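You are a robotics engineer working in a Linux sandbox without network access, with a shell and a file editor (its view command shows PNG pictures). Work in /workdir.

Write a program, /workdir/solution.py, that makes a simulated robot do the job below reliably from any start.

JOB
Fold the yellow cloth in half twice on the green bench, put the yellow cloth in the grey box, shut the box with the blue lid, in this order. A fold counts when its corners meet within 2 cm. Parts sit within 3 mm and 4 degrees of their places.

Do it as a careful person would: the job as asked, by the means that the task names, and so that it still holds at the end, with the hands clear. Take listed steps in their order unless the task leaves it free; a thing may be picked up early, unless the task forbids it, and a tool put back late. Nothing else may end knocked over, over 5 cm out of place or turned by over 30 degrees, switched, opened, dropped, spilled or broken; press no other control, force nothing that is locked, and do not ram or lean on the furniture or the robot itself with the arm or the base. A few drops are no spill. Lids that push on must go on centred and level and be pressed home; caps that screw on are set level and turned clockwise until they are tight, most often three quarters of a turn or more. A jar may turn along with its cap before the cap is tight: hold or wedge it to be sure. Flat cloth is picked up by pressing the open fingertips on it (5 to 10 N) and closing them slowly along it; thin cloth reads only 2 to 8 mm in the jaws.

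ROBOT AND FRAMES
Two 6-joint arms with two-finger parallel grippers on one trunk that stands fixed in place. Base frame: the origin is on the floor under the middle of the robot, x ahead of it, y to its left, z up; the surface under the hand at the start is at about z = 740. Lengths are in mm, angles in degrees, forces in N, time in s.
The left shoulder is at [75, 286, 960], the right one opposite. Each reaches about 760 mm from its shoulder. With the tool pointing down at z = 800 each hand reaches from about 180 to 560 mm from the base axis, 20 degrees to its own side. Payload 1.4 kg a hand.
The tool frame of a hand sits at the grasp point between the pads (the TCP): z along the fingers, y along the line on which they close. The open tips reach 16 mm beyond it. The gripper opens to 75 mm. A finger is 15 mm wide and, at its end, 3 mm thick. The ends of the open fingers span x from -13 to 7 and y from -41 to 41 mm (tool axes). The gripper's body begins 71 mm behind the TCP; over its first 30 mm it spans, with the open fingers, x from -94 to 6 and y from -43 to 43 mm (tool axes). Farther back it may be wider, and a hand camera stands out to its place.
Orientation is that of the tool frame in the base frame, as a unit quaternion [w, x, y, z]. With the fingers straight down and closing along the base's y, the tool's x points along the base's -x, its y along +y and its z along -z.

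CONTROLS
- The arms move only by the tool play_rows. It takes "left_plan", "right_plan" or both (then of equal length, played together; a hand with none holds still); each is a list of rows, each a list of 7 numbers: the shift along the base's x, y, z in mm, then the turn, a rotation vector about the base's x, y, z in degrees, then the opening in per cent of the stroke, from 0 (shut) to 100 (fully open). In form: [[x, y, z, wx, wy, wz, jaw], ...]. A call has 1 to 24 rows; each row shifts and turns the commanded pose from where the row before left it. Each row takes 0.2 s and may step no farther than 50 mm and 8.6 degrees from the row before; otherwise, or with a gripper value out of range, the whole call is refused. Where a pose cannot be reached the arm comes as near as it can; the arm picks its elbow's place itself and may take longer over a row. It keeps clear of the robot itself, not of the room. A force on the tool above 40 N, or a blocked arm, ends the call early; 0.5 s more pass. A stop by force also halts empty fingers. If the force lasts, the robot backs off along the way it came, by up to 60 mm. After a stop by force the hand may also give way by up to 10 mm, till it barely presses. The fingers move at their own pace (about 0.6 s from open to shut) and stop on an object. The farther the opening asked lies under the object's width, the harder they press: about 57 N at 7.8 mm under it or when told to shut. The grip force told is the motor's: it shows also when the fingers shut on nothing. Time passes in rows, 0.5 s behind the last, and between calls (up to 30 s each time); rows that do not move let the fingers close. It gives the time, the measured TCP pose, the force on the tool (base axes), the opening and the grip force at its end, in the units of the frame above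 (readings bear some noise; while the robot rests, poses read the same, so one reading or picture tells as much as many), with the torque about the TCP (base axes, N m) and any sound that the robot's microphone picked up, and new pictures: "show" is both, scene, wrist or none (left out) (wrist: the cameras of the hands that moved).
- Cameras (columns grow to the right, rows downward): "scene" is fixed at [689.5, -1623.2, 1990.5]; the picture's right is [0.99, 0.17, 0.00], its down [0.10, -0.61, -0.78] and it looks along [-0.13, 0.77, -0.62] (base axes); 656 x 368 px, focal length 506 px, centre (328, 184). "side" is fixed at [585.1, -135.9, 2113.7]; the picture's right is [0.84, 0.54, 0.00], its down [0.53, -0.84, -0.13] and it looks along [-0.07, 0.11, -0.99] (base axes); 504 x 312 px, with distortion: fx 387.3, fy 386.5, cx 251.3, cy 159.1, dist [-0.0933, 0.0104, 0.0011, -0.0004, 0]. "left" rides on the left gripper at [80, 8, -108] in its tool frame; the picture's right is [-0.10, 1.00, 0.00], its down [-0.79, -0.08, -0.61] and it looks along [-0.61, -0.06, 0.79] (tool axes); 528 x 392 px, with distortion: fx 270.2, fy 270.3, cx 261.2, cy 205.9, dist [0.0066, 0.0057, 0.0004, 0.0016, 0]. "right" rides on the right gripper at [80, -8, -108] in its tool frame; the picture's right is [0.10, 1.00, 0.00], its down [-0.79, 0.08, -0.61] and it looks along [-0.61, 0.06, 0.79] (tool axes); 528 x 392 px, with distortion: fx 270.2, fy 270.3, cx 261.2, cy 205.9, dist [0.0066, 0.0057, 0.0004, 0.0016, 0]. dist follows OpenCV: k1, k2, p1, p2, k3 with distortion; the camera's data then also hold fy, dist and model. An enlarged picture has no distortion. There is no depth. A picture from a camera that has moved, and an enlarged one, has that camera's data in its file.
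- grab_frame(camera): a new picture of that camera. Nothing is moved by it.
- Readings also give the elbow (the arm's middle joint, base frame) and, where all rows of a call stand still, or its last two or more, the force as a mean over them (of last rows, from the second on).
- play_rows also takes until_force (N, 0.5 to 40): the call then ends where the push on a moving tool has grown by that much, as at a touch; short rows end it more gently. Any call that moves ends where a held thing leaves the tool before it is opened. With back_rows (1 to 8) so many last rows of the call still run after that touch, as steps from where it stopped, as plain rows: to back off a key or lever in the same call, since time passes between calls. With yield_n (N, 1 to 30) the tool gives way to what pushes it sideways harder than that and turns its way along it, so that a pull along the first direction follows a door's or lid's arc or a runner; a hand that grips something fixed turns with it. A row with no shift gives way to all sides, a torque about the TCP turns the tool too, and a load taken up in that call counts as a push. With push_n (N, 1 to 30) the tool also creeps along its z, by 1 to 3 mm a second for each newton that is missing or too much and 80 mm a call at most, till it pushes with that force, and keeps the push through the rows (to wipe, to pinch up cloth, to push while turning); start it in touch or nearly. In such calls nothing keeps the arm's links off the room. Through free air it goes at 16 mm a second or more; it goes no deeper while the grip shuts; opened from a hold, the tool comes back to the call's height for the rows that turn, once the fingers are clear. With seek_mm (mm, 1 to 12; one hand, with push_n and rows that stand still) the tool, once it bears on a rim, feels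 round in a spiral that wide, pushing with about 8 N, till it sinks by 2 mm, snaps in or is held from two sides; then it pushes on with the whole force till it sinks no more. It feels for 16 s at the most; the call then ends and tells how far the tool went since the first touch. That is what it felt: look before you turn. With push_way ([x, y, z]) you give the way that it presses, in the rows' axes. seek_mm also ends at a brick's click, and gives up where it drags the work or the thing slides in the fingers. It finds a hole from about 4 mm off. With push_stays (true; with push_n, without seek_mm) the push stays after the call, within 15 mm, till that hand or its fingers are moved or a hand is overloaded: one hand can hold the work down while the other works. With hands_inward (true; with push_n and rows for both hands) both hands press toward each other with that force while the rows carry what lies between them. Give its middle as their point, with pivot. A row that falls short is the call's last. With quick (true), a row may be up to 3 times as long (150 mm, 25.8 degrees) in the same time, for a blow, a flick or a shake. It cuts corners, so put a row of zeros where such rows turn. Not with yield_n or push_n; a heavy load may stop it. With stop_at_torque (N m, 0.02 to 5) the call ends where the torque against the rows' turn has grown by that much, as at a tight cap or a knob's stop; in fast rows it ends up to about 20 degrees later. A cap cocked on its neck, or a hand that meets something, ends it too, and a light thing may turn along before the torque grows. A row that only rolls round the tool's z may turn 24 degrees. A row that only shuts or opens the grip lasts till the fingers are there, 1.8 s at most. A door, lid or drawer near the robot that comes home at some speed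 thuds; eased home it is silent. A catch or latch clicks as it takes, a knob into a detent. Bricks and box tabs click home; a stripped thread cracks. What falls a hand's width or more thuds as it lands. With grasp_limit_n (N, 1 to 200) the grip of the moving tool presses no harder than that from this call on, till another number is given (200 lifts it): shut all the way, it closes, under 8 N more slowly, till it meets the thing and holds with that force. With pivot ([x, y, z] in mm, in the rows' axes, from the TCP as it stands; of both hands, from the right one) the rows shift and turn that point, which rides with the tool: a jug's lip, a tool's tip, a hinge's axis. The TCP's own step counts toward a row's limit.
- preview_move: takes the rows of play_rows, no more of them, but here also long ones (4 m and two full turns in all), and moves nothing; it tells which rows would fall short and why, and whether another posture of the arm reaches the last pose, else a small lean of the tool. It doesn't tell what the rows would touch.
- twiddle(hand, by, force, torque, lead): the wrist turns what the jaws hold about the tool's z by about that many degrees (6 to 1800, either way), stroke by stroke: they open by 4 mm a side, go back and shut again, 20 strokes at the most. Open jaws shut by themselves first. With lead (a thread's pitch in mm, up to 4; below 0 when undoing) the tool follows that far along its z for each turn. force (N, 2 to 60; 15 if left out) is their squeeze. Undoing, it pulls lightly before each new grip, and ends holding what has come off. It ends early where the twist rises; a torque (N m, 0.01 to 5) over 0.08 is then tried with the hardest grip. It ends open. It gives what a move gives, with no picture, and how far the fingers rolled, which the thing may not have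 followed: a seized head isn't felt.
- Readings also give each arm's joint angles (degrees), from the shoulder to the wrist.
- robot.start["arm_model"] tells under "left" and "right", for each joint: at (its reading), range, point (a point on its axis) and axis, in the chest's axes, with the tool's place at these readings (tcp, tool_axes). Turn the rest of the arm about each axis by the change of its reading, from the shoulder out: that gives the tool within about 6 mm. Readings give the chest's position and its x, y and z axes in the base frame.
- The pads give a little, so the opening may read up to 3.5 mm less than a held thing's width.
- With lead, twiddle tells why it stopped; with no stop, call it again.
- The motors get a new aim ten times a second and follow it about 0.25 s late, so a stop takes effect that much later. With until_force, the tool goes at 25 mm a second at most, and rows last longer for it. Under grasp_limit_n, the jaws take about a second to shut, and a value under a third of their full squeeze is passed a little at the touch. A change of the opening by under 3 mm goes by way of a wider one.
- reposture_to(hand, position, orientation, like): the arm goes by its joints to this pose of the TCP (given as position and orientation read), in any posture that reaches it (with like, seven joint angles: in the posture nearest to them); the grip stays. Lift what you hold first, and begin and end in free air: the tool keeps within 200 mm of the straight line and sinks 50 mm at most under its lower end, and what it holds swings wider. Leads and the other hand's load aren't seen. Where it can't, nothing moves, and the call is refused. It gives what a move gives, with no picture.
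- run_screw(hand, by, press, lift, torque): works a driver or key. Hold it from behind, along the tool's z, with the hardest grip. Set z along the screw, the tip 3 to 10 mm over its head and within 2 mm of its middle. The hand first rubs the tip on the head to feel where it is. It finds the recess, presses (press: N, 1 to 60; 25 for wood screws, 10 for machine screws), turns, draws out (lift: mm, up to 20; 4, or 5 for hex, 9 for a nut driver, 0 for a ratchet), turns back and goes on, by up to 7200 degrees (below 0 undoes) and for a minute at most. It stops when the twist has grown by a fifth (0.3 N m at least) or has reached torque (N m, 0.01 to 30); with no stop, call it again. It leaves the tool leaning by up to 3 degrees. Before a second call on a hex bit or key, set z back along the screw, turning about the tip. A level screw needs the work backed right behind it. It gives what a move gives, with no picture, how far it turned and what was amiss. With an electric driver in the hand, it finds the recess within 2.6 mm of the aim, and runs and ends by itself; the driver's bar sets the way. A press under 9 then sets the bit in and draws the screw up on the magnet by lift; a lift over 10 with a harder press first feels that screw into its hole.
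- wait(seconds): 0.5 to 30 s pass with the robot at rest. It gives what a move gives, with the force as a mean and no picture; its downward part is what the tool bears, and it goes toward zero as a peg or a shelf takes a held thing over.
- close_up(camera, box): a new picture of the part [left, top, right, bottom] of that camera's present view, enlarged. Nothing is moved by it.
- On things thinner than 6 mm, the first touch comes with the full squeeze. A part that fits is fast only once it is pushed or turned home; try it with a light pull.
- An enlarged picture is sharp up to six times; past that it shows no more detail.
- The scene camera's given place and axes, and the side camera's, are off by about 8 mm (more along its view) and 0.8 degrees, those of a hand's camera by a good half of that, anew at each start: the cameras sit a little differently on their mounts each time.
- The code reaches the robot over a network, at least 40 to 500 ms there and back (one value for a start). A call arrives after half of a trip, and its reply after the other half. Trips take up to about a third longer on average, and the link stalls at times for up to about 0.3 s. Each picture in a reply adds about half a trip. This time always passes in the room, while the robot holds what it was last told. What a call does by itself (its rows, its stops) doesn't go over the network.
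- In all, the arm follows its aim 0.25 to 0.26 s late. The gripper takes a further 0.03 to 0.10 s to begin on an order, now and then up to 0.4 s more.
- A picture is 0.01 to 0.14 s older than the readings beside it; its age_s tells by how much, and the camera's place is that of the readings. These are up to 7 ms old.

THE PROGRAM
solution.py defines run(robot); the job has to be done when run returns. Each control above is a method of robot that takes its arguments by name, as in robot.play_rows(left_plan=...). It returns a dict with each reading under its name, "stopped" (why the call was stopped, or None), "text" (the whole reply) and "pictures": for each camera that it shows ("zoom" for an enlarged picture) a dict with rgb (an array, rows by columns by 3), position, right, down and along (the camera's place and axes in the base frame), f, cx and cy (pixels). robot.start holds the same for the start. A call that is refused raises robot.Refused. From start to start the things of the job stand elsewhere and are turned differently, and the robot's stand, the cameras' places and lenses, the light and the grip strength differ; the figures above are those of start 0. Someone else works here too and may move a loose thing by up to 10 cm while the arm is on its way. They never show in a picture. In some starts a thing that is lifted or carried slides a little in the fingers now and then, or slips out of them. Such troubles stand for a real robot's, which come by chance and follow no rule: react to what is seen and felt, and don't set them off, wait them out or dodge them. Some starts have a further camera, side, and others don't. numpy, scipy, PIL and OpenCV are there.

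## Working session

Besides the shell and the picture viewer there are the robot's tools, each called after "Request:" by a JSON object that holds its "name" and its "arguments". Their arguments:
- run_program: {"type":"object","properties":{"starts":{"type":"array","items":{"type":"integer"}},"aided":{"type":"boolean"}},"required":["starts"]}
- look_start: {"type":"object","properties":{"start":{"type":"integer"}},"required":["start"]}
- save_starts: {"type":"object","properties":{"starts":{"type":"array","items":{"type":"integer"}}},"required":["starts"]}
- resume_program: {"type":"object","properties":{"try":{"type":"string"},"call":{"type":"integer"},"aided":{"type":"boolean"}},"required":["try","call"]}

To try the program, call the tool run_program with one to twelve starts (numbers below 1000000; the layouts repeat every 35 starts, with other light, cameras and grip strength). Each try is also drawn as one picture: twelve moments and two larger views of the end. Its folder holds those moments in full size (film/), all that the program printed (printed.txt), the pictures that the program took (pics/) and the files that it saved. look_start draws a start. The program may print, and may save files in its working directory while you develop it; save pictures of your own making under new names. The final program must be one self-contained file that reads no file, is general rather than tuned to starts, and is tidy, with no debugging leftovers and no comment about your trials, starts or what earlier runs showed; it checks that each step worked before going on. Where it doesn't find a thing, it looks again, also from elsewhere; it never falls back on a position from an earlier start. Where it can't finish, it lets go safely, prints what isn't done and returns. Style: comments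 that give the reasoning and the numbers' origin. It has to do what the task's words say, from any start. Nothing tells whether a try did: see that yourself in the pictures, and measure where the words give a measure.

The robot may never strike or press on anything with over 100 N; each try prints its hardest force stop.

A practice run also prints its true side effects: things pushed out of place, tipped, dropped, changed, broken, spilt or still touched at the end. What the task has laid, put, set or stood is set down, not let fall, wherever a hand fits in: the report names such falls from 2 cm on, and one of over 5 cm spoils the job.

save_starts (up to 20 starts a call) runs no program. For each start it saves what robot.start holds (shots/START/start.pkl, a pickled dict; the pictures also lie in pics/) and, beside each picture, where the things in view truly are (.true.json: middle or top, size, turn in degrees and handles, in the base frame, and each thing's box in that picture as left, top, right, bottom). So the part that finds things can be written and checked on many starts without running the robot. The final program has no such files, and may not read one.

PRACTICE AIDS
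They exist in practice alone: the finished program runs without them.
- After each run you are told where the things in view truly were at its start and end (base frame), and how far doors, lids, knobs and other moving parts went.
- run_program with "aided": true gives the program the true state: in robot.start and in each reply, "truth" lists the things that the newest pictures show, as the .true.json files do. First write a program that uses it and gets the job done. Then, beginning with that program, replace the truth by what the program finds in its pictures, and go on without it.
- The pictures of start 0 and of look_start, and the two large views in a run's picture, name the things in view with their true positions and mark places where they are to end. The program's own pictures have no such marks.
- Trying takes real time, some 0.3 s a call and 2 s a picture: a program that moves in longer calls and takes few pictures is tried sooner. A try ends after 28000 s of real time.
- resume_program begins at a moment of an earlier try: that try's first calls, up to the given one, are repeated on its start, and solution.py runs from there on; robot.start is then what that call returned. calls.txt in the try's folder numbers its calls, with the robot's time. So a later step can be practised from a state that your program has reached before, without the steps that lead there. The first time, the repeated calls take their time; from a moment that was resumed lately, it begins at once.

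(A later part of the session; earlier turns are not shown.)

```bash
cd /workdir && ls && ls dev src && cat src/a_base.py
```

```text
__pycache__
dev
pics
runs
shots
solution.py
src
start0
dev:
_ck.py
all_left.png
all_right.png
all_scene.png
all_side.png
an_cal.py
b.sh
cams.py
core.py
dbg.py
e1.py
e2.py
e3.py
e4.py
e5.py
e6.py
e7.py
e8.py
e9.py
e_cal.py
ex.py
f1a.py
fold.py
kin.py
lay.py
lib0.py
list.py
m.png
m2.png
mk.sh
mkr.sh
mont.py
res.sh
t_cal.py
t_k.py
t_plan.py
t_reach.py
t_sq.py
tips.py

src:
a_base.py
b_job.py
dbg.py
import math
import re
from collections import namedtuple

import cv2
import numpy as np
from scipy import ndimage
from scipy.spatial.transform import Rotation

UP = np.array([0.0, 0.0, 1.0])
AHEAD = np.array([1.0, 0.0, 0.0])
DOWN = np.diag([-1.0, 1.0, -1.0])
JOINTS = [0, 1, 3, 4, 5, 6]
STROKE = 75.0
EMPTY = 0.8
TIP = np.array([4.0, 0.0, 16.0])
APEX = np.array([7.0, 38.5, 14.0])
STIFFNESS = np.array([80.0, 80.0, 80.0, 10.0, 10.0, 10.0])
ERROR_MEAN = np.r_[np.zeros(6), 0.04, 0.06, 0.45, np.zeros(9)]
ERROR_SIGMA = np.r_[1.5, 1.5, 1.5, 3, 3, 3, 0.03, 0.04, 0.2, 4, 4, 8, 0.5, 0.5, 0.5, 15, 15, 15]
PLAY = np.array([0.2, 0.15, 0.15, 0.25, 0.25, 0.3])
EASINGS = sorted((math.hypot(tilt, twist), tilt, twist) for tilt in range(0, 55, 5) for twist in range(0, 40, 6))
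EDGE_TERMS = 5
CELL = 4.0
GRID = np.stack(np.meshgrid(np.arange(140, 900, CELL), np.arange(-640, 640, CELL), 0.0, indexing="ij"), -1)[:, :, 0]

Slab = namedtuple("Slab", "name colour half radius depth top")
LID = Slab("lid", "blue", 102.0, 10.0, 3.0, 9.0)
BOX = Slab("box", "grey", 100.0, 9.0, 45.0, 45.0)


class Trouble(Exception):
    """A step did not work."""


def turn(degrees):
    return cv2.Rodrigues(np.radians(np.asarray(degrees, float)))[0]


def turn_vector(matrix):
    return np.degrees(Rotation.from_matrix(matrix).as_rotvec())


def unit(v):
    return np.asarray(v, float) / np.linalg.norm(v)


def heading(degrees):
    return np.array([np.cos(np.radians(degrees)), np.sin(np.radians(degrees)), 0.0])


def bearing(v):
    return np.degrees(np.arctan2(v[1], v[0]))


def wrap(degrees, period=360.0):
    return (degrees + period / 2) % period - period / 2


def hand_axes(yaw=0.0, tilt=0.0):
    return turn([0, 0, yaw]) @ turn([0, -tilt, 0]) @ DOWN


def fit(blocks, mean, sigma, scales, first=None):
    x = np.array(mean if first is None else first, float)
    weight = 1.0 / np.asarray(sigma, float) ** 2
    for scale in scales:
        normal, slope = np.diag(weight), weight * (x - mean)
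        for function, index in blocks:
            part = x[index]
            miss = function(part)
            if len(miss) == 0:
                continue
            jac = np.array([function(part + 1e-3 * e) - miss for e in np.eye(len(part))]).T / 1e-3
            trust = 1.0 / (1.0 + (miss / scale) ** 2)
            normal[np.ix_(index, index)] += jac.T @ (jac * trust[:, None])
            slope[index] += jac.T @ (trust * miss)
        x -= np.linalg.solve(normal, slope)
    return x


class Arm:
    def __init__(self, name, start):
        self.name = name
        self.side = 1 if name == "left" else -1
        model, chest = start["arm_model"][name], np.array(start["chest position"])
        self.zero = np.array(model["at"])[JOINTS]
        self.limits = np.array(model["range"])[JOINTS]
        self.points = np.array(model["point"])[JOINTS] + chest
        self.axes = np.array([unit(a) for a in np.array(model["axis"])[JOINTS]])
        self.tool = (np.array(model["tcp"]) + chest,
                     Rotation.from_matrix(np.array(model["tool_axes"]).T).as_matrix())
        self.base = self.points[0]
        place, rot, points, _ = self.chain(np.array([0, 0, 90, 90, 90, 0]))
        self.shoulder = points[1] - self.base
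        self.wrist = rot.T @ (np.array([points[5][0], place[1], points[4][2]]) - place)
        forearm = points[3] - points[2]
        self.lengths = points[2][2] - points[1][2], np.linalg.norm(forearm), points[3][2] - points[4][2]
        self.crook = math.atan2(forearm[2], forearm[0])
        self.errors = ERROR_MEAN.copy()
        self.trim = np.zeros(6)
        self.read(start)
        self.command = self.chain(self.angles)[:2]
        self.jaw = self.width
        place, axes = camera_pose(start["pictures"][name])
        self.mount = (self.command[1].T @ (place - self.command[0]), self.command[1].T @ axes)

    def read(self, reply):
        self.angles = np.array(reply[self.name + "_joint angles"])[JOINTS]
        self.width = reply[self.name + "_gripper_width"]
        self.force = np.array(reply.get(self.name + "_mean force", reply[self.name + "_ft_force"]))

    def chain(self, angles):
        rot, shift, points, axes = np.eye(3), np.zeros(3), [], []
        for point, axis, angle in zip(self.points, self.axes, angles - self.zero):
            points.append(rot @ point + shift)
            axes.append(rot @ axis)
            rot = rot @ turn(axis * angle)
            shift = points[-1] - rot @ point
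        return rot @ self.tool[0] + shift, rot @ self.tool[1], np.array(points), np.array(axes)

    def moments(self, angles):
        place, rot, points, axes = self.chain(angles)
        masses = [(2, points[2], 9.0), (3, points[3], 8.0), (6, place + rot @ [-40, 0, -120], 12.0)]
        return np.array([sum(np.cross(at - points[j], -UP * newtons) @ axes[j] / 1000
                             for link, at, newtons in masses if link > j) for j in (1, 2, 3)])

    def slack(self, angles, errors=None, moments=None):
        errors = self.errors if errors is None else errors
        moments = self.moments(angles) if moments is None else moments
        return errors[:6] + np.r_[0, errors[6:9] * moments, 0, 0]

    def pose(self):
        place, rot = self.chain(self.angles + self.slack(self.angles))[:2]
        return place + self.errors[15:], rot

    def tip(self):
        place, rot = self.pose()
        return place + rot @ TIP

    def lens(self, errors=None):
        errors = self.errors if errors is None else errors
        return self.mount[0] + self.mount[1] @ errors[9:12], self.mount[1] @ turn(errors[12:15])

    def camera(self, angles, errors=None, moments=None, play=0.0):
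        errors = self.errors if errors is None else errors
        place, rot = self.chain(angles + self.slack(angles, errors, moments) + play)[:2]
        offset, axes = self.lens(errors)
        return place + errors[15:] + rot @ offset, rot @ axes

    def solve(self, place, rot, margin=0.0):
        wrist = place - self.errors[15:] + rot @ self.wrist - self.base
        swing = math.atan2(wrist[1], wrist[0])
        cos, sin = math.cos(swing), math.sin(swing)
        x, _, z = (np.array([[cos, sin, 0], [-sin, cos, 0], [0, 0, 1]]) @ rot).T
        pitch = math.atan2(z[0], z[2]) % (2 * math.pi)
        level = np.array([math.cos(pitch), 0, -math.sin(pitch)])
        roll = math.atan2(x @ [-z[1] * math.sin(pitch), math.hypot(z[0], z[2]), -z[1] * math.cos(pitch)], x @ level)
        upper, fore, link = self.lengths
        out = math.hypot(wrist[0], wrist[1]) - self.shoulder[0] - link * math.sin(pitch)
        high = wrist[2] - self.shoulder[2] - link * math.cos(pitch)
        bend = (out ** 2 + high ** 2 - upper ** 2 - fore ** 2) / (2 * upper * fore)
        if abs(bend) > math.cos(math.radians(3 * margin)):
            return None
        bend = math.acos(bend)
        lift = math.atan2(out, high) - math.atan2(fore * math.sin(bend), upper + fore * math.cos(bend))
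        elbow = bend + self.crook
        angles = np.degrees([-self.side * swing, lift, elbow, pitch - lift - elbow,
                             math.pi / 2 + self.side * math.asin(z[1]), -self.side * roll])
        inside = (angles > self.limits[:, 0] + margin).all() and (angles < self.limits[:, 1] - margin).all()
        return angles if inside else None

    def reaches(self, tip, rot, margin=6.0):
        return self.solve(tip - rot @ TIP, rot, margin) is not None

    def ease(self, tip, rot, margin=6.0):
        """The reachable axes nearest to the wanted ones, and how far they differ."""
        swing = bearing(tip - self.base)
        back = -np.sign(wrap(bearing(-rot[:, 0]) - swing))
        for cost, tilt, twist in EASINGS:
            eased = turn(heading(swing - 90) * tilt) @ turn(UP * back * twist) @ rot
            if self.reaches(tip, eased, margin):
                return eased, cost
        return rot, np.inf

    def aim(self, tip, rot):
        angles = self.solve(tip - rot @ TIP, rot)
        if angles is None:
            raise Trouble(f"the {self.name} hand cannot reach {np.round(tip)}")
        return angles - self.slack(angles)

    def order(self, tip, rot, push=None):
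        angles = self.aim(tip, rot)
        if push is not None:
            points, axes = self.chain(angles)[2:]
            angles = angles + np.degrees(np.cross(axes, tip - points) @ push / 1000 / STIFFNESS)
        return self.chain(angles + self.trim)[:2]


def camera_pose(picture):
    axes = np.c_[picture["right"], picture["down"], picture["along"]]
    return np.array(picture["position"], float), Rotation.from_matrix(axes).as_matrix()


class View:
    def __init__(self, picture, arm=None):
        self.rgb = picture["rgb"]
        self.arm = arm
        self.angles = None if arm is None else arm.angles.copy()
        self.place, self.axes = camera_pose(picture) if arm is None else arm.camera(arm.angles)
        self.focal = picture["f"]
        self.matrix = np.array([[picture["f"], 0, picture["cx"] - 0.5],
                                [0, picture.get("fy", picture["f"]), picture["cy"] - 0.5], [0, 0, 1]])
        self.dist = np.array(picture.get("dist", np.zeros(5)), float)
        hsv = cv2.cvtColor(cv2.GaussianBlur(self.rgb, (0, 0), 0.7), cv2.COLOR_RGB2HSV).astype(int)
        hue, sat, val = 2 * hsv[..., 0], hsv[..., 1], hsv[..., 2]
        self.yellow = (hue > 32) & (hue < 70) & (sat > 145) & (val > 50)
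        self.green = (hue > 100) & (hue < 190) & (sat > 45) & (val > 25)
        self.blue = (hue > 205) & (hue < 250) & (sat > 80) & (val > 40)
        self.grey = (sat < 60) & (val > 55) & ~self.green

    def rays(self, pixels):
        if len(pixels) == 0:
            return np.zeros((0, 3))
        flat = cv2.undistortPoints(np.array(pixels, float).reshape(-1, 1, 2), self.matrix, self.dist)
        return np.c_[flat.reshape(-1, 2), np.ones(len(pixels))]

    def on_level(self, pixels, z):
        rays = self.rays(pixels) @ self.axes.T
        return self.place + rays * ((z - self.place[2]) / np.minimum(rays[:, 2:], -1e-3))

    def pixels(self, points):
        local = (np.asarray(points, float).reshape(-1, 3) - self.place) @ self.axes
        flat = local[:, :2] / np.maximum(local[:, 2:], 1e-6)
        ahead = (local[:, 2] > 1) & (np.abs(flat).max(axis=1) < 1.5)
        x, y = np.where(ahead[:, None], flat, 0.0).T
        k1, k2, p1, p2, k3 = self.dist
        r2 = x * x + y * y
        radial = 1 + r2 * (k1 + r2 * (k2 + r2 * k3))
        bent = np.c_[x * radial + 2 * p1 * x * y + p2 * (r2 + 2 * x * x),
                     y * radial + p1 * (r2 + 2 * y * y) + 2 * p2 * x * y]
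        return np.where(ahead[:, None], bent * np.diag(self.matrix)[:2] + self.matrix[:2, 2], -1e4)

    def at(self, image, pixels, order=0):
        pixels = np.asarray(pixels)
        return ndimage.map_coordinates(image, [pixels[..., 1], pixels[..., 0]], order=order)

    def border(self, mask, outside, shade, every=5):
        """Sub-pixel points where the mask meets the outside mask."""
        labels, _ = ndimage.label(mask)
        mask = mask & (np.bincount(labels.ravel())[labels] > 300)
        contours = cv2.findContours(mask.astype(np.uint8), cv2.RETR_EXTERNAL, cv2.CHAIN_APPROX_NONE)[0]
        if not contours:
            return np.zeros((0, 2))
        pixels = np.vstack([c[::every, 0] for c in contours])
        pixels = pixels[((pixels > 6) & (pixels < np.array(mask.shape[::-1]) - 7)).all(axis=1)]
        slope = np.dstack(np.gradient(cv2.GaussianBlur(mask.astype(np.float32), (0, 0), 2))[::-1])
        out = -slope[pixels[:, 1], pixels[:, 0]]
        out /= np.linalg.norm(out, axis=1, keepdims=True) + 1e-9
        keep = self.at(outside, pixels + 5 * out) & self.at(outside, pixels + 3 * out)
        pixels, out = pixels[keep], out[keep]
        steps = np.arange(-4, 4.01, 0.25)
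        profile = self.at(shade, pixels[:, None] + steps[:, None] * out[:, None], 1)
        high, low = profile[:, :4].mean(axis=1), profile[:, -4:].mean(axis=1)
        share = np.clip((profile - low[:, None]) / (high - low + 1e-6)[:, None], 0, 1)
        return pixels + out * (0.25 * share.sum(axis=1) - 4.125)[:, None]

    def yellowness(self):
        return self.rgb.astype(np.float32) @ np.float32([1.0, 0.3, -0.8])

    def rim(self, mask, every=3):
        rgb = self.rgb.astype(np.float32)
        return self.border(mask, self.green, rgb @ np.float32([0.5, -1.0, 0.5]), every)

    def cloth_border(self, every=5):
        return self.border(self.yellow, self.green, self.yellowness(), every)


def finger_apexes(view):
    """Pixels of the two finger ends, each only where cloth lies behind it."""
    arm, found = view.arm, {}
    shade = view.yellowness()
    for sign in (1, -1):
        local = (APEX * [1, sign, 1] - arm.mount[0]) @ arm.mount[1]
        u, v = np.round(view.matrix @ local / local[2])[:2].astype(int)
        left, top = u - 40, v - 35
        patch, cloth = shade[top:v + 35, left:u + 40], view.yellow[top:v + 35, left:u + 40]
        if cloth.mean() < 0.3:
            continue
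        bright, dark = np.median(patch[cloth]), np.percentile(patch, 2)
        fine = cv2.resize(patch, None, fx=4, fy=4, interpolation=cv2.INTER_LINEAR)
        labels, _ = ndimage.label(fine < (bright + dark) / 2)
        lowest = labels[-1][labels[-1] > 0]
        if len(lowest) == 0:
            continue
        rows, columns = np.nonzero(labels == np.bincount(lowest).argmax())
        end = rows < rows.min() + 8
        apex = np.array([left + (columns[end].mean() + 0.5) / 4 - 0.5, top + rows.min() / 4 - 0.5])
        around = np.linspace(np.pi, 2 * np.pi, 9)
        if rows.min() > 8 and np.ptp(columns[end]) < 40 and view.at(
                view.yellow, apex + 6 * np.c_[np.cos(around), np.sin(around)]).all():
            found[sign] = apex
    return found


def outline_miss(points, corners, bows):
    nearest, miss, normals = np.full(len(points), 1e9), np.zeros(len(points)), np.zeros((len(points), 2))
    for k in range(4):
        edge = corners[(k + 1) % 4] - corners[k]
        length = np.linalg.norm(edge)
        normal = np.array([edge[1], -edge[0]]) / length
        along = (points - corners[k]) @ edge / length ** 2
        within = np.clip(along, 0, 1)
        off = (points - corners[k]) @ normal - np.sin(np.pi * np.outer(within, 1 + np.arange(EDGE_TERMS))) @ bows[k]
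        distance = np.hypot(off, (along - within) * length)
        closer = distance < nearest
        nearest[closer], miss[closer], normals[closer] = distance[closer], np.copysign(distance, off)[closer], normal
    return miss, normals
< truncated lines 373-394 >
        self.middle = corners.mean(axis=0)
        self.edges = np.roll(corners, -1, axis=0) - corners
        self.lengths = np.linalg.norm(self.edges, axis=1)
        self.normals = np.cross(self.edges, UP) / self.lengths[:, None]

    def facing(self, way):
        return int(np.argmax(self.normals @ way))

    def on_edge(self, k, share=0.5):
        bow = self.bows[k] @ np.sin(np.pi * share * (1 + np.arange(EDGE_TERMS)))
        return self.corners[k] + share * self.edges[k] + bow * self.normals[k]


def trace_sheet(views, bench, thickness, guess=None):
    corners = find_cloth(views, bench) if guess is None else guess
    if corners is None:
        return None
    points, weights = [], []
    for view in views:
        seen = view.on_level(view.cloth_border(4), bench + 2)
        sight = seen - view.place
        normals = outline_miss(seen[:, :2], corners[:, :2], np.zeros((4, EDGE_TERMS)))[1]
        slope = (sight[:, :2] * normals).sum(axis=1) / -sight[:, 2]
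        hidden = thickness * np.maximum(slope, 0)
        points.append(seen[:, :2] - normals * hidden[:, None] / 2)
        weights.append(1 / np.hypot(np.linalg.norm(sight, axis=1) / 250 * np.hypot(1, slope), hidden / 2))
    points, weights = np.vstack(points), np.concatenate(weights)
    near = np.abs(outline_miss(points, corners[:, :2], np.zeros((4, EDGE_TERMS)))[0]) < 45
    points, weights = points[near], weights[near]

    def miss(x):
        return outline_miss(points, x[:8].reshape(4, 2), x[8:].reshape(4, -1))[0] * weights

    x = fit([(miss, np.arange(8 + 4 * EDGE_TERMS))], np.r_[corners[:, :2].ravel(), np.zeros(4 * EDGE_TERMS)],
            np.r_[np.full(8, 10.0), np.tile(4.0 / (1 + np.arange(EDGE_TERMS)), 4)], [20, 10, 6, 4, 3, 3])
    sheet = Sheet(np.c_[x[:8].reshape(4, 2), np.full(4, bench)], x[8:].reshape(4, -1))
    sheet.points = points
    return sheet


def calibrate(arms, views, corners, bench, bench_sigma=3.0):
    shape = 9 + 4 * EDGE_TERMS
    mean = [np.r_[corners[:, :2].ravel(), bench, np.zeros(4 * EDGE_TERMS)]]
    sigma = [np.r_[np.full(8, 50.0), bench_sigma, np.tile(10.0 / (1 + np.arange(EDGE_TERMS)), 4)]]
    own, blocks, edges = {}, [], []
    for arm in arms:
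        own[arm] = sum(map(len, mean)) + np.arange(len(ERROR_MEAN))
        mean.append(ERROR_MEAN)
        sigma.append(ERROR_SIGMA)

    def edge_block(view, rays, moments):
        cameras = {}

        def miss(x):
            key = x[shape:].tobytes()
            if key not in cameras:
                cameras[key] = view.arm.camera(view.angles, x[shape:-6], moments, x[-6:])
            place, axes = cameras[key]
            ways = rays @ axes.T
            depth = (x[8] + 1.5 - place[2]) / np.minimum(ways[:, 2], -0.05)
            off, normals = outline_miss(place[:2] + ways[:, :2] * depth[:, None],
                                        x[:8].reshape(4, 2), x[9:shape].reshape(4, -1))
            slant = np.abs(ways[:, 2]) / np.hypot(ways[:, 2], (ways[:, :2] * normals).sum(axis=1))
            return off * slant * view.focal / depth / 0.7
        return miss

    def apex_block(view, sign, ray):
        def miss(x):
            offset, axes = view.arm.lens(x)
            local = (APEX * [1, sign, 1] - offset) @ axes
            return (local[:2] / local[2] - ray[:2]) * view.focal / 0.7
        return miss

    def square(x):
        sides = np.linalg.norm(x.reshape(4, 2) - np.roll(x.reshape(4, 2), 1, axis=0), axis=1)
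        return np.r_[(sides - sides.mean()) / 4, (np.linalg.norm(x[:2] - x[4:6]) - np.linalg.norm(x[2:4] - x[6:])) / 10]

    def anchor_block(arm):
        angles = np.mean([view.angles for view in views if view.arm is arm], axis=0)
        read, moments = arm.chain(angles)[0], arm.moments(angles)
        return lambda x: (arm.chain(angles + arm.slack(angles, x, moments))[0] + x[15:] - read) / 4

    blocks += [(square, np.arange(8))] + [(anchor_block(arm), own[arm]) for arm in arms]
    for view in views:
        play = sum(map(len, mean)) + np.arange(6)
        mean.append(np.zeros(6))
        sigma.append(PLAY)
        pixels = view.cloth_border()
        near = np.linalg.norm(view.on_level(pixels, bench) - corners.mean(axis=0), axis=1) < 300
        edges.append((edge_block(view, view.rays(pixels[near]), view.arm.moments(view.angles)),
                      np.r_[np.arange(shape), own[view.arm], play]))
        blocks += [(apex_block(view, sign, view.rays([pixel])[0]), own[view.arm])
                   for sign, pixel in finger_apexes(view).items()]
    x = fit(edges + blocks, np.concatenate(mean), np.concatenate(sigma), [60, 40, 25, 15, 10, 6, 4, 3, 2, 2, 2, 2])
    for arm in arms:
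        arm.errors = x[own[arm]]
    misses = [np.percentile(np.abs(f(x[i])), 75) * 0.7 if len(f(x[i])) else 0.0 for f, i in edges]
    play = np.abs([x[i[-6:]] / PLAY for _, i in edges]).max()
    note("calibrate", x[8], np.round(misses, 2).tolist(), play, len(blocks) - 3)  #D
    return Sheet(np.c_[x[:8].reshape(4, 2), np.full(4, x[8])], x[9:shape].reshape(4, -1)), max(misses) < 1.5 and play < 4


def spot_slab(views, slab, height):
    """Rough pose of the box or lid: a square of its colour with green all round it."""
    inside, green, count = 0.0, 0.0, 1e-6
    for view in views:
        pixels = view.pixels(GRID + UP * height)
        own = view.at(view.grey | view.yellow if slab is BOX else view.blue, pixels)
        bare = view.at(view.green, pixels)
        inside, green, count = inside + own, green + bare, count + (own | bare)
    seen = (count > 0.5).reshape(GRID.shape[:2])
    inside, green = ((share / count).reshape(GRID.shape[:2]).astype(np.float32) for share in (inside, green))
    reach = np.arange(-38, 39) * CELL
    offsets = np.stack(np.meshgrid(reach, reach, 0.0, indexing="ij"), -1)[:, :, 0]
    best = 0.0, None
    for yaw in range(-42, 48, 6):
        out = np.abs(offsets @ turn(UP * yaw)).max(axis=-1) - slab.half
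        core, ring = ((zone / zone.sum()).astype(np.float32) for zone in (out < -2, (out > 2) & (out < 18)))
        score = cv2.filter2D(inside, -1, core, borderType=cv2.BORDER_CONSTANT) * cv2.filter2D(
            green + 0.4 * ~seen, -1, ring, borderType=cv2.BORDER_CONSTANT)
        if score.max() > best[0]:
            best = score.max(), (GRID.reshape(-1, 3)[score.argmax()] + UP * height, turn(UP * yaw))
    note("spot", slab.name, best[0], best[1] and (best[1][0], bearing(best[1][1][:, 0])))  #D
    return best[1] if best[0] > 0.3 else None


def trace_slab(views, slab, guess, sigma, gate=25.0):
    """Fits the silhouette; gives the pose and how many of the four sides were seen to fit."""
    rays = [view.rays(view.rim(getattr(view, slab.colour))) @ view.axes.T for view in views]
    eyes = np.vstack([np.tile(view.place, (len(own), 1)) for view, own in zip(views, rays)])
    rays = np.vstack(rays)
    steep = rays[:, 2] < -0.3
    eyes, rays = eyes[steep], rays[steep]

    def pose(x):
        return guess[0] + x[:3], turn(x[3:]) @ guess[1]

    def grazes(x):
        place, rot = pose(x)
        start, way = (eyes - place) @ rot, rays @ rot
        depth = (np.linspace(0, -slab.depth, 2 + int(slab.depth / 6)) - start[:, 2:]) / way[:, 2:]
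        points = start[:, None, :2] + way[:, None, :2] * depth[..., None]
        corner = np.abs(points) - (slab.half - slab.radius)
        out = np.linalg.norm(np.maximum(corner, 0), axis=-1) + np.minimum(corner.max(axis=-1), 0) - slab.radius
        return out.min(axis=1), points[np.arange(len(out)), out.argmin(axis=1)]

    near = np.abs(grazes(np.zeros(6))[0]) < gate
    eyes, rays = eyes[near], rays[near]
    x = fit([(lambda x: grazes(x)[0], np.arange(6))], np.zeros(6), sigma, [15, 10, 6, 3, 2, 1, 1, 0.7])
    out, points = grazes(x)
    points = points[np.abs(out) < 1.5]
    sides = np.bincount(np.round(np.arctan2(points[:, 1], points[:, 0]) / (np.pi / 2)).astype(int) % 4, minlength=4)
    note("trace", slab.name, pose(x)[0], turn_vector(pose(x)[1]), sides, len(out), np.round(np.median(np.abs(out)), 2) if len(out) else None)  #D
    return pose(x), int((sides >= 10).sum())


def between(a, b, t):
    return a[0] + t * (b[0] - a[0]), turn(t * turn_vector(b[1] @ a[1].T)) @ a[1]


def viewpoint(arm, target, distance, yaw, tilt=0.0, ahead=22.0):
    """A pose from which the hand camera sees the target, `ahead` degrees off the tool's z."""
    for extra in range(0, 60, 5):
        rot = turn(heading(bearing(target - arm.base) - 90) * extra) @ hand_axes(yaw, tilt)
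        sight = rot @ [-np.sin(np.radians(ahead)), 0, np.cos(np.radians(ahead))]
        tip = target - distance * sight + rot @ (TIP - arm.mount[0])
        if arm.reaches(tip, rot):
            return tip, rot
    return None


class Rig:
    def __init__(self, robot):
        self.robot = robot
        self.left, self.right = self.arms = [Arm(name, robot.start) for name in ("left", "right")]
        self.fixed = [name for name in ("scene", "side") if name in robot.start["pictures"]]
        self.bench = 740.0
        self.reply = robot.start
        self.free = np.zeros(GRID.shape[:2], bool)

    def play(self, commands, jaws=None, **options):
        """commands: arm -> list of commanded poses, one for each row."""
        count, done = len(next(iter(commands.values()))), 0
        while done < count:
            part, plans = range(done, min(done + 24, count)), {}
            for arm, poses in commands.items():
                rows = plans[arm.name + "_plan"] = []
                for k in part:
                    arm.jaw = arm.jaw if jaws is None else jaws[k]
                    step = np.r_[poses[k][0] - arm.command[0], turn_vector(poses[k][1] @ arm.command[1].T)]
                    step /= max(1.0, np.linalg.norm(step[:3]) / 49, np.linalg.norm(step[3:]) / 8.5)
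                    rows.append([*step.tolist(), float(np.clip(100 * arm.jaw / STROKE, 0, 100))])
                    arm.command = arm.command[0] + step[:3], turn(step[3:]) @ arm.command[1]
            self.reply = self.robot.play_rows(**plans, **options)
            for arm in self.arms:
                arm.read(self.reply)
            stopped, done = self.reply["stopped"] or "", part.stop
            if stopped or "out of reach" in self.reply["text"]:
                note("STOPPED", self.reply["time_s"], stopped, [k for k in self.reply["text"].split("\n") if "out of reach" in k], [a.width for a in commands])  #D
                for arm in commands:
                    arm.command = arm.chain(arm.angles)[:2]
                row = re.search(r"row (\d+)", stopped)
                if not (row and "left the tool" in stopped and all(arm.width > EMPTY for arm in commands)):
                    return False
                done = min(part.start + int(row.group(1)), count - 1)
        return True

    def follow(self, tracks, speed, jaw=None, **options):
        """tracks: arm -> commanded poses to pass through; speed in mm/s."""
        tracks = {arm: [arm.command] + list(track) for arm, track in tracks.items()}
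        cost = np.max([[max(np.linalg.norm(b[0] - a[0]) / (0.2 * speed),
                            np.linalg.norm(turn_vector(b[1] @ a[1].T)) / min(8.0, 0.1 * speed), 1e-6)
                        for a, b in zip(track, track[1:])] for track in tracks.values()], axis=0)
        marks = np.r_[0, np.cumsum(cost)]
        pace = np.ones(int(np.ceil(marks[-1])) + 1)
        pace[0] = pace[-1] = 0.5
        where = np.interp(np.cumsum(pace) / pace.sum() * marks[-1], marks, np.arange(len(marks)))
        legs = np.minimum(where.astype(int), len(cost) - 1)
        commands = {arm: [between(track[k], track[k + 1], w - k) for k, w in zip(legs, where)]
                    for arm, track in tracks.items()}
        return self.play(commands, None if jaw is None else [jaw] * len(where), **options)

    def move(self, stations, speed=100.0, jaw=None):
        """stations: a list of dicts arm -> (tip, axes), passed in straight lines."""
        if not self.follow({arm: [arm.order(*poses[arm]) for poses in stations] for arm in stations[0]}, speed, jaw):
            raise Trouble("a move was cut short")

    def travel(self, goals, jaw=None):
        tracks = {}
        for arm, (tip, rot) in goals.items():
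            arm.trim = np.zeros(6)
            goal = arm.aim(tip, rot)
            track = [arm.chain(arm.angles + t * (goal - arm.angles))[:2] for t in np.linspace(0, 1, 9)]
            floor = min(track[0][0][2], track[-1][0][2])
            tracks[arm] = [(place + UP * max(0.0, floor - place[2]), axes) for place, axes in track[1:]]
        return self.follow(tracks, 220.0, jaw)

    def settle(self, poses, tolerance=1.0):
        for _ in range(3):
            off = {arm: pose for arm, pose in poses.items()
                   if np.linalg.norm((arm.tip() - pose[0]) * [1, 1, 0.5]) > tolerance
                   or np.linalg.norm(turn_vector(arm.pose()[1] @ pose[1].T)) > 0.5 * tolerance}
            if not off:
                break
            for arm, pose in off.items():
                arm.trim = np.clip(arm.trim + 0.8 * (arm.aim(*pose) - arm.angles), -2, 2)
            self.play({arm: [arm.order(*pose)] * 2 for arm, pose in off.items()})
        show(self, "settled", list(poses), poses)  #D

    def press(self, poses, force):
        tracks = {arm: [arm.order(tip - UP, rot), arm.order(tip, rot, -force * UP)] for arm, (tip, rot) in poses.items()}
        if not self.follow(tracks, 40.0):
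            raise Trouble("the hand met something on its way down")

    def hold(self, arms, jaws):
        return self.play({arm: [arm.command] * len(jaws) for arm in arms}, jaws)

    def home(self, arm):
        return np.array([280.0, arm.side * 330.0, self.bench + 220]), hand_axes()

    def look(self, arm):
        return View(self.robot.grab_frame(camera=arm.name)["pictures"][arm.name], arm)

    def look_fixed(self):
        return [View(self.robot.grab_frame(camera=name)["pictures"][name]) for name in self.fixed]

    def chart(self, views):
        free, taken = False, False
        for view in views:
            pixels = view.pixels(GRID + UP * self.bench)
            free = free | view.at(view.green | view.yellow, pixels)
            taken = taken | view.at(view.blue | view.grey, pixels)
        self.free = np.where(free | taken, free, self.free.ravel()).reshape(self.free.shape)

    def room(self):
        """A function: how far points lie inside the free part of the bench (below 0: outside)."""
        free = ndimage.binary_closing(self.free, iterations=2)
        depth = CELL * (ndimage.distance_transform_edt(free) - ndimage.distance_transform_edt(~free))
        return lambda points: ndimage.map_coordinates(depth, ((points - GRID[0, 0])[:, :2] / CELL).T, order=1, mode="nearest")


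def eased(poses):
    return {arm: (tip, arm.ease(tip, rot)[0]) for arm, (tip, rot) in poses.items()}


def shifted(poses, shift):
    return {arm: (tip + shift, rot) for arm, (tip, rot) in poses.items()}


def raised(poses, height):
    return eased(shifted(poses, UP * height))
```

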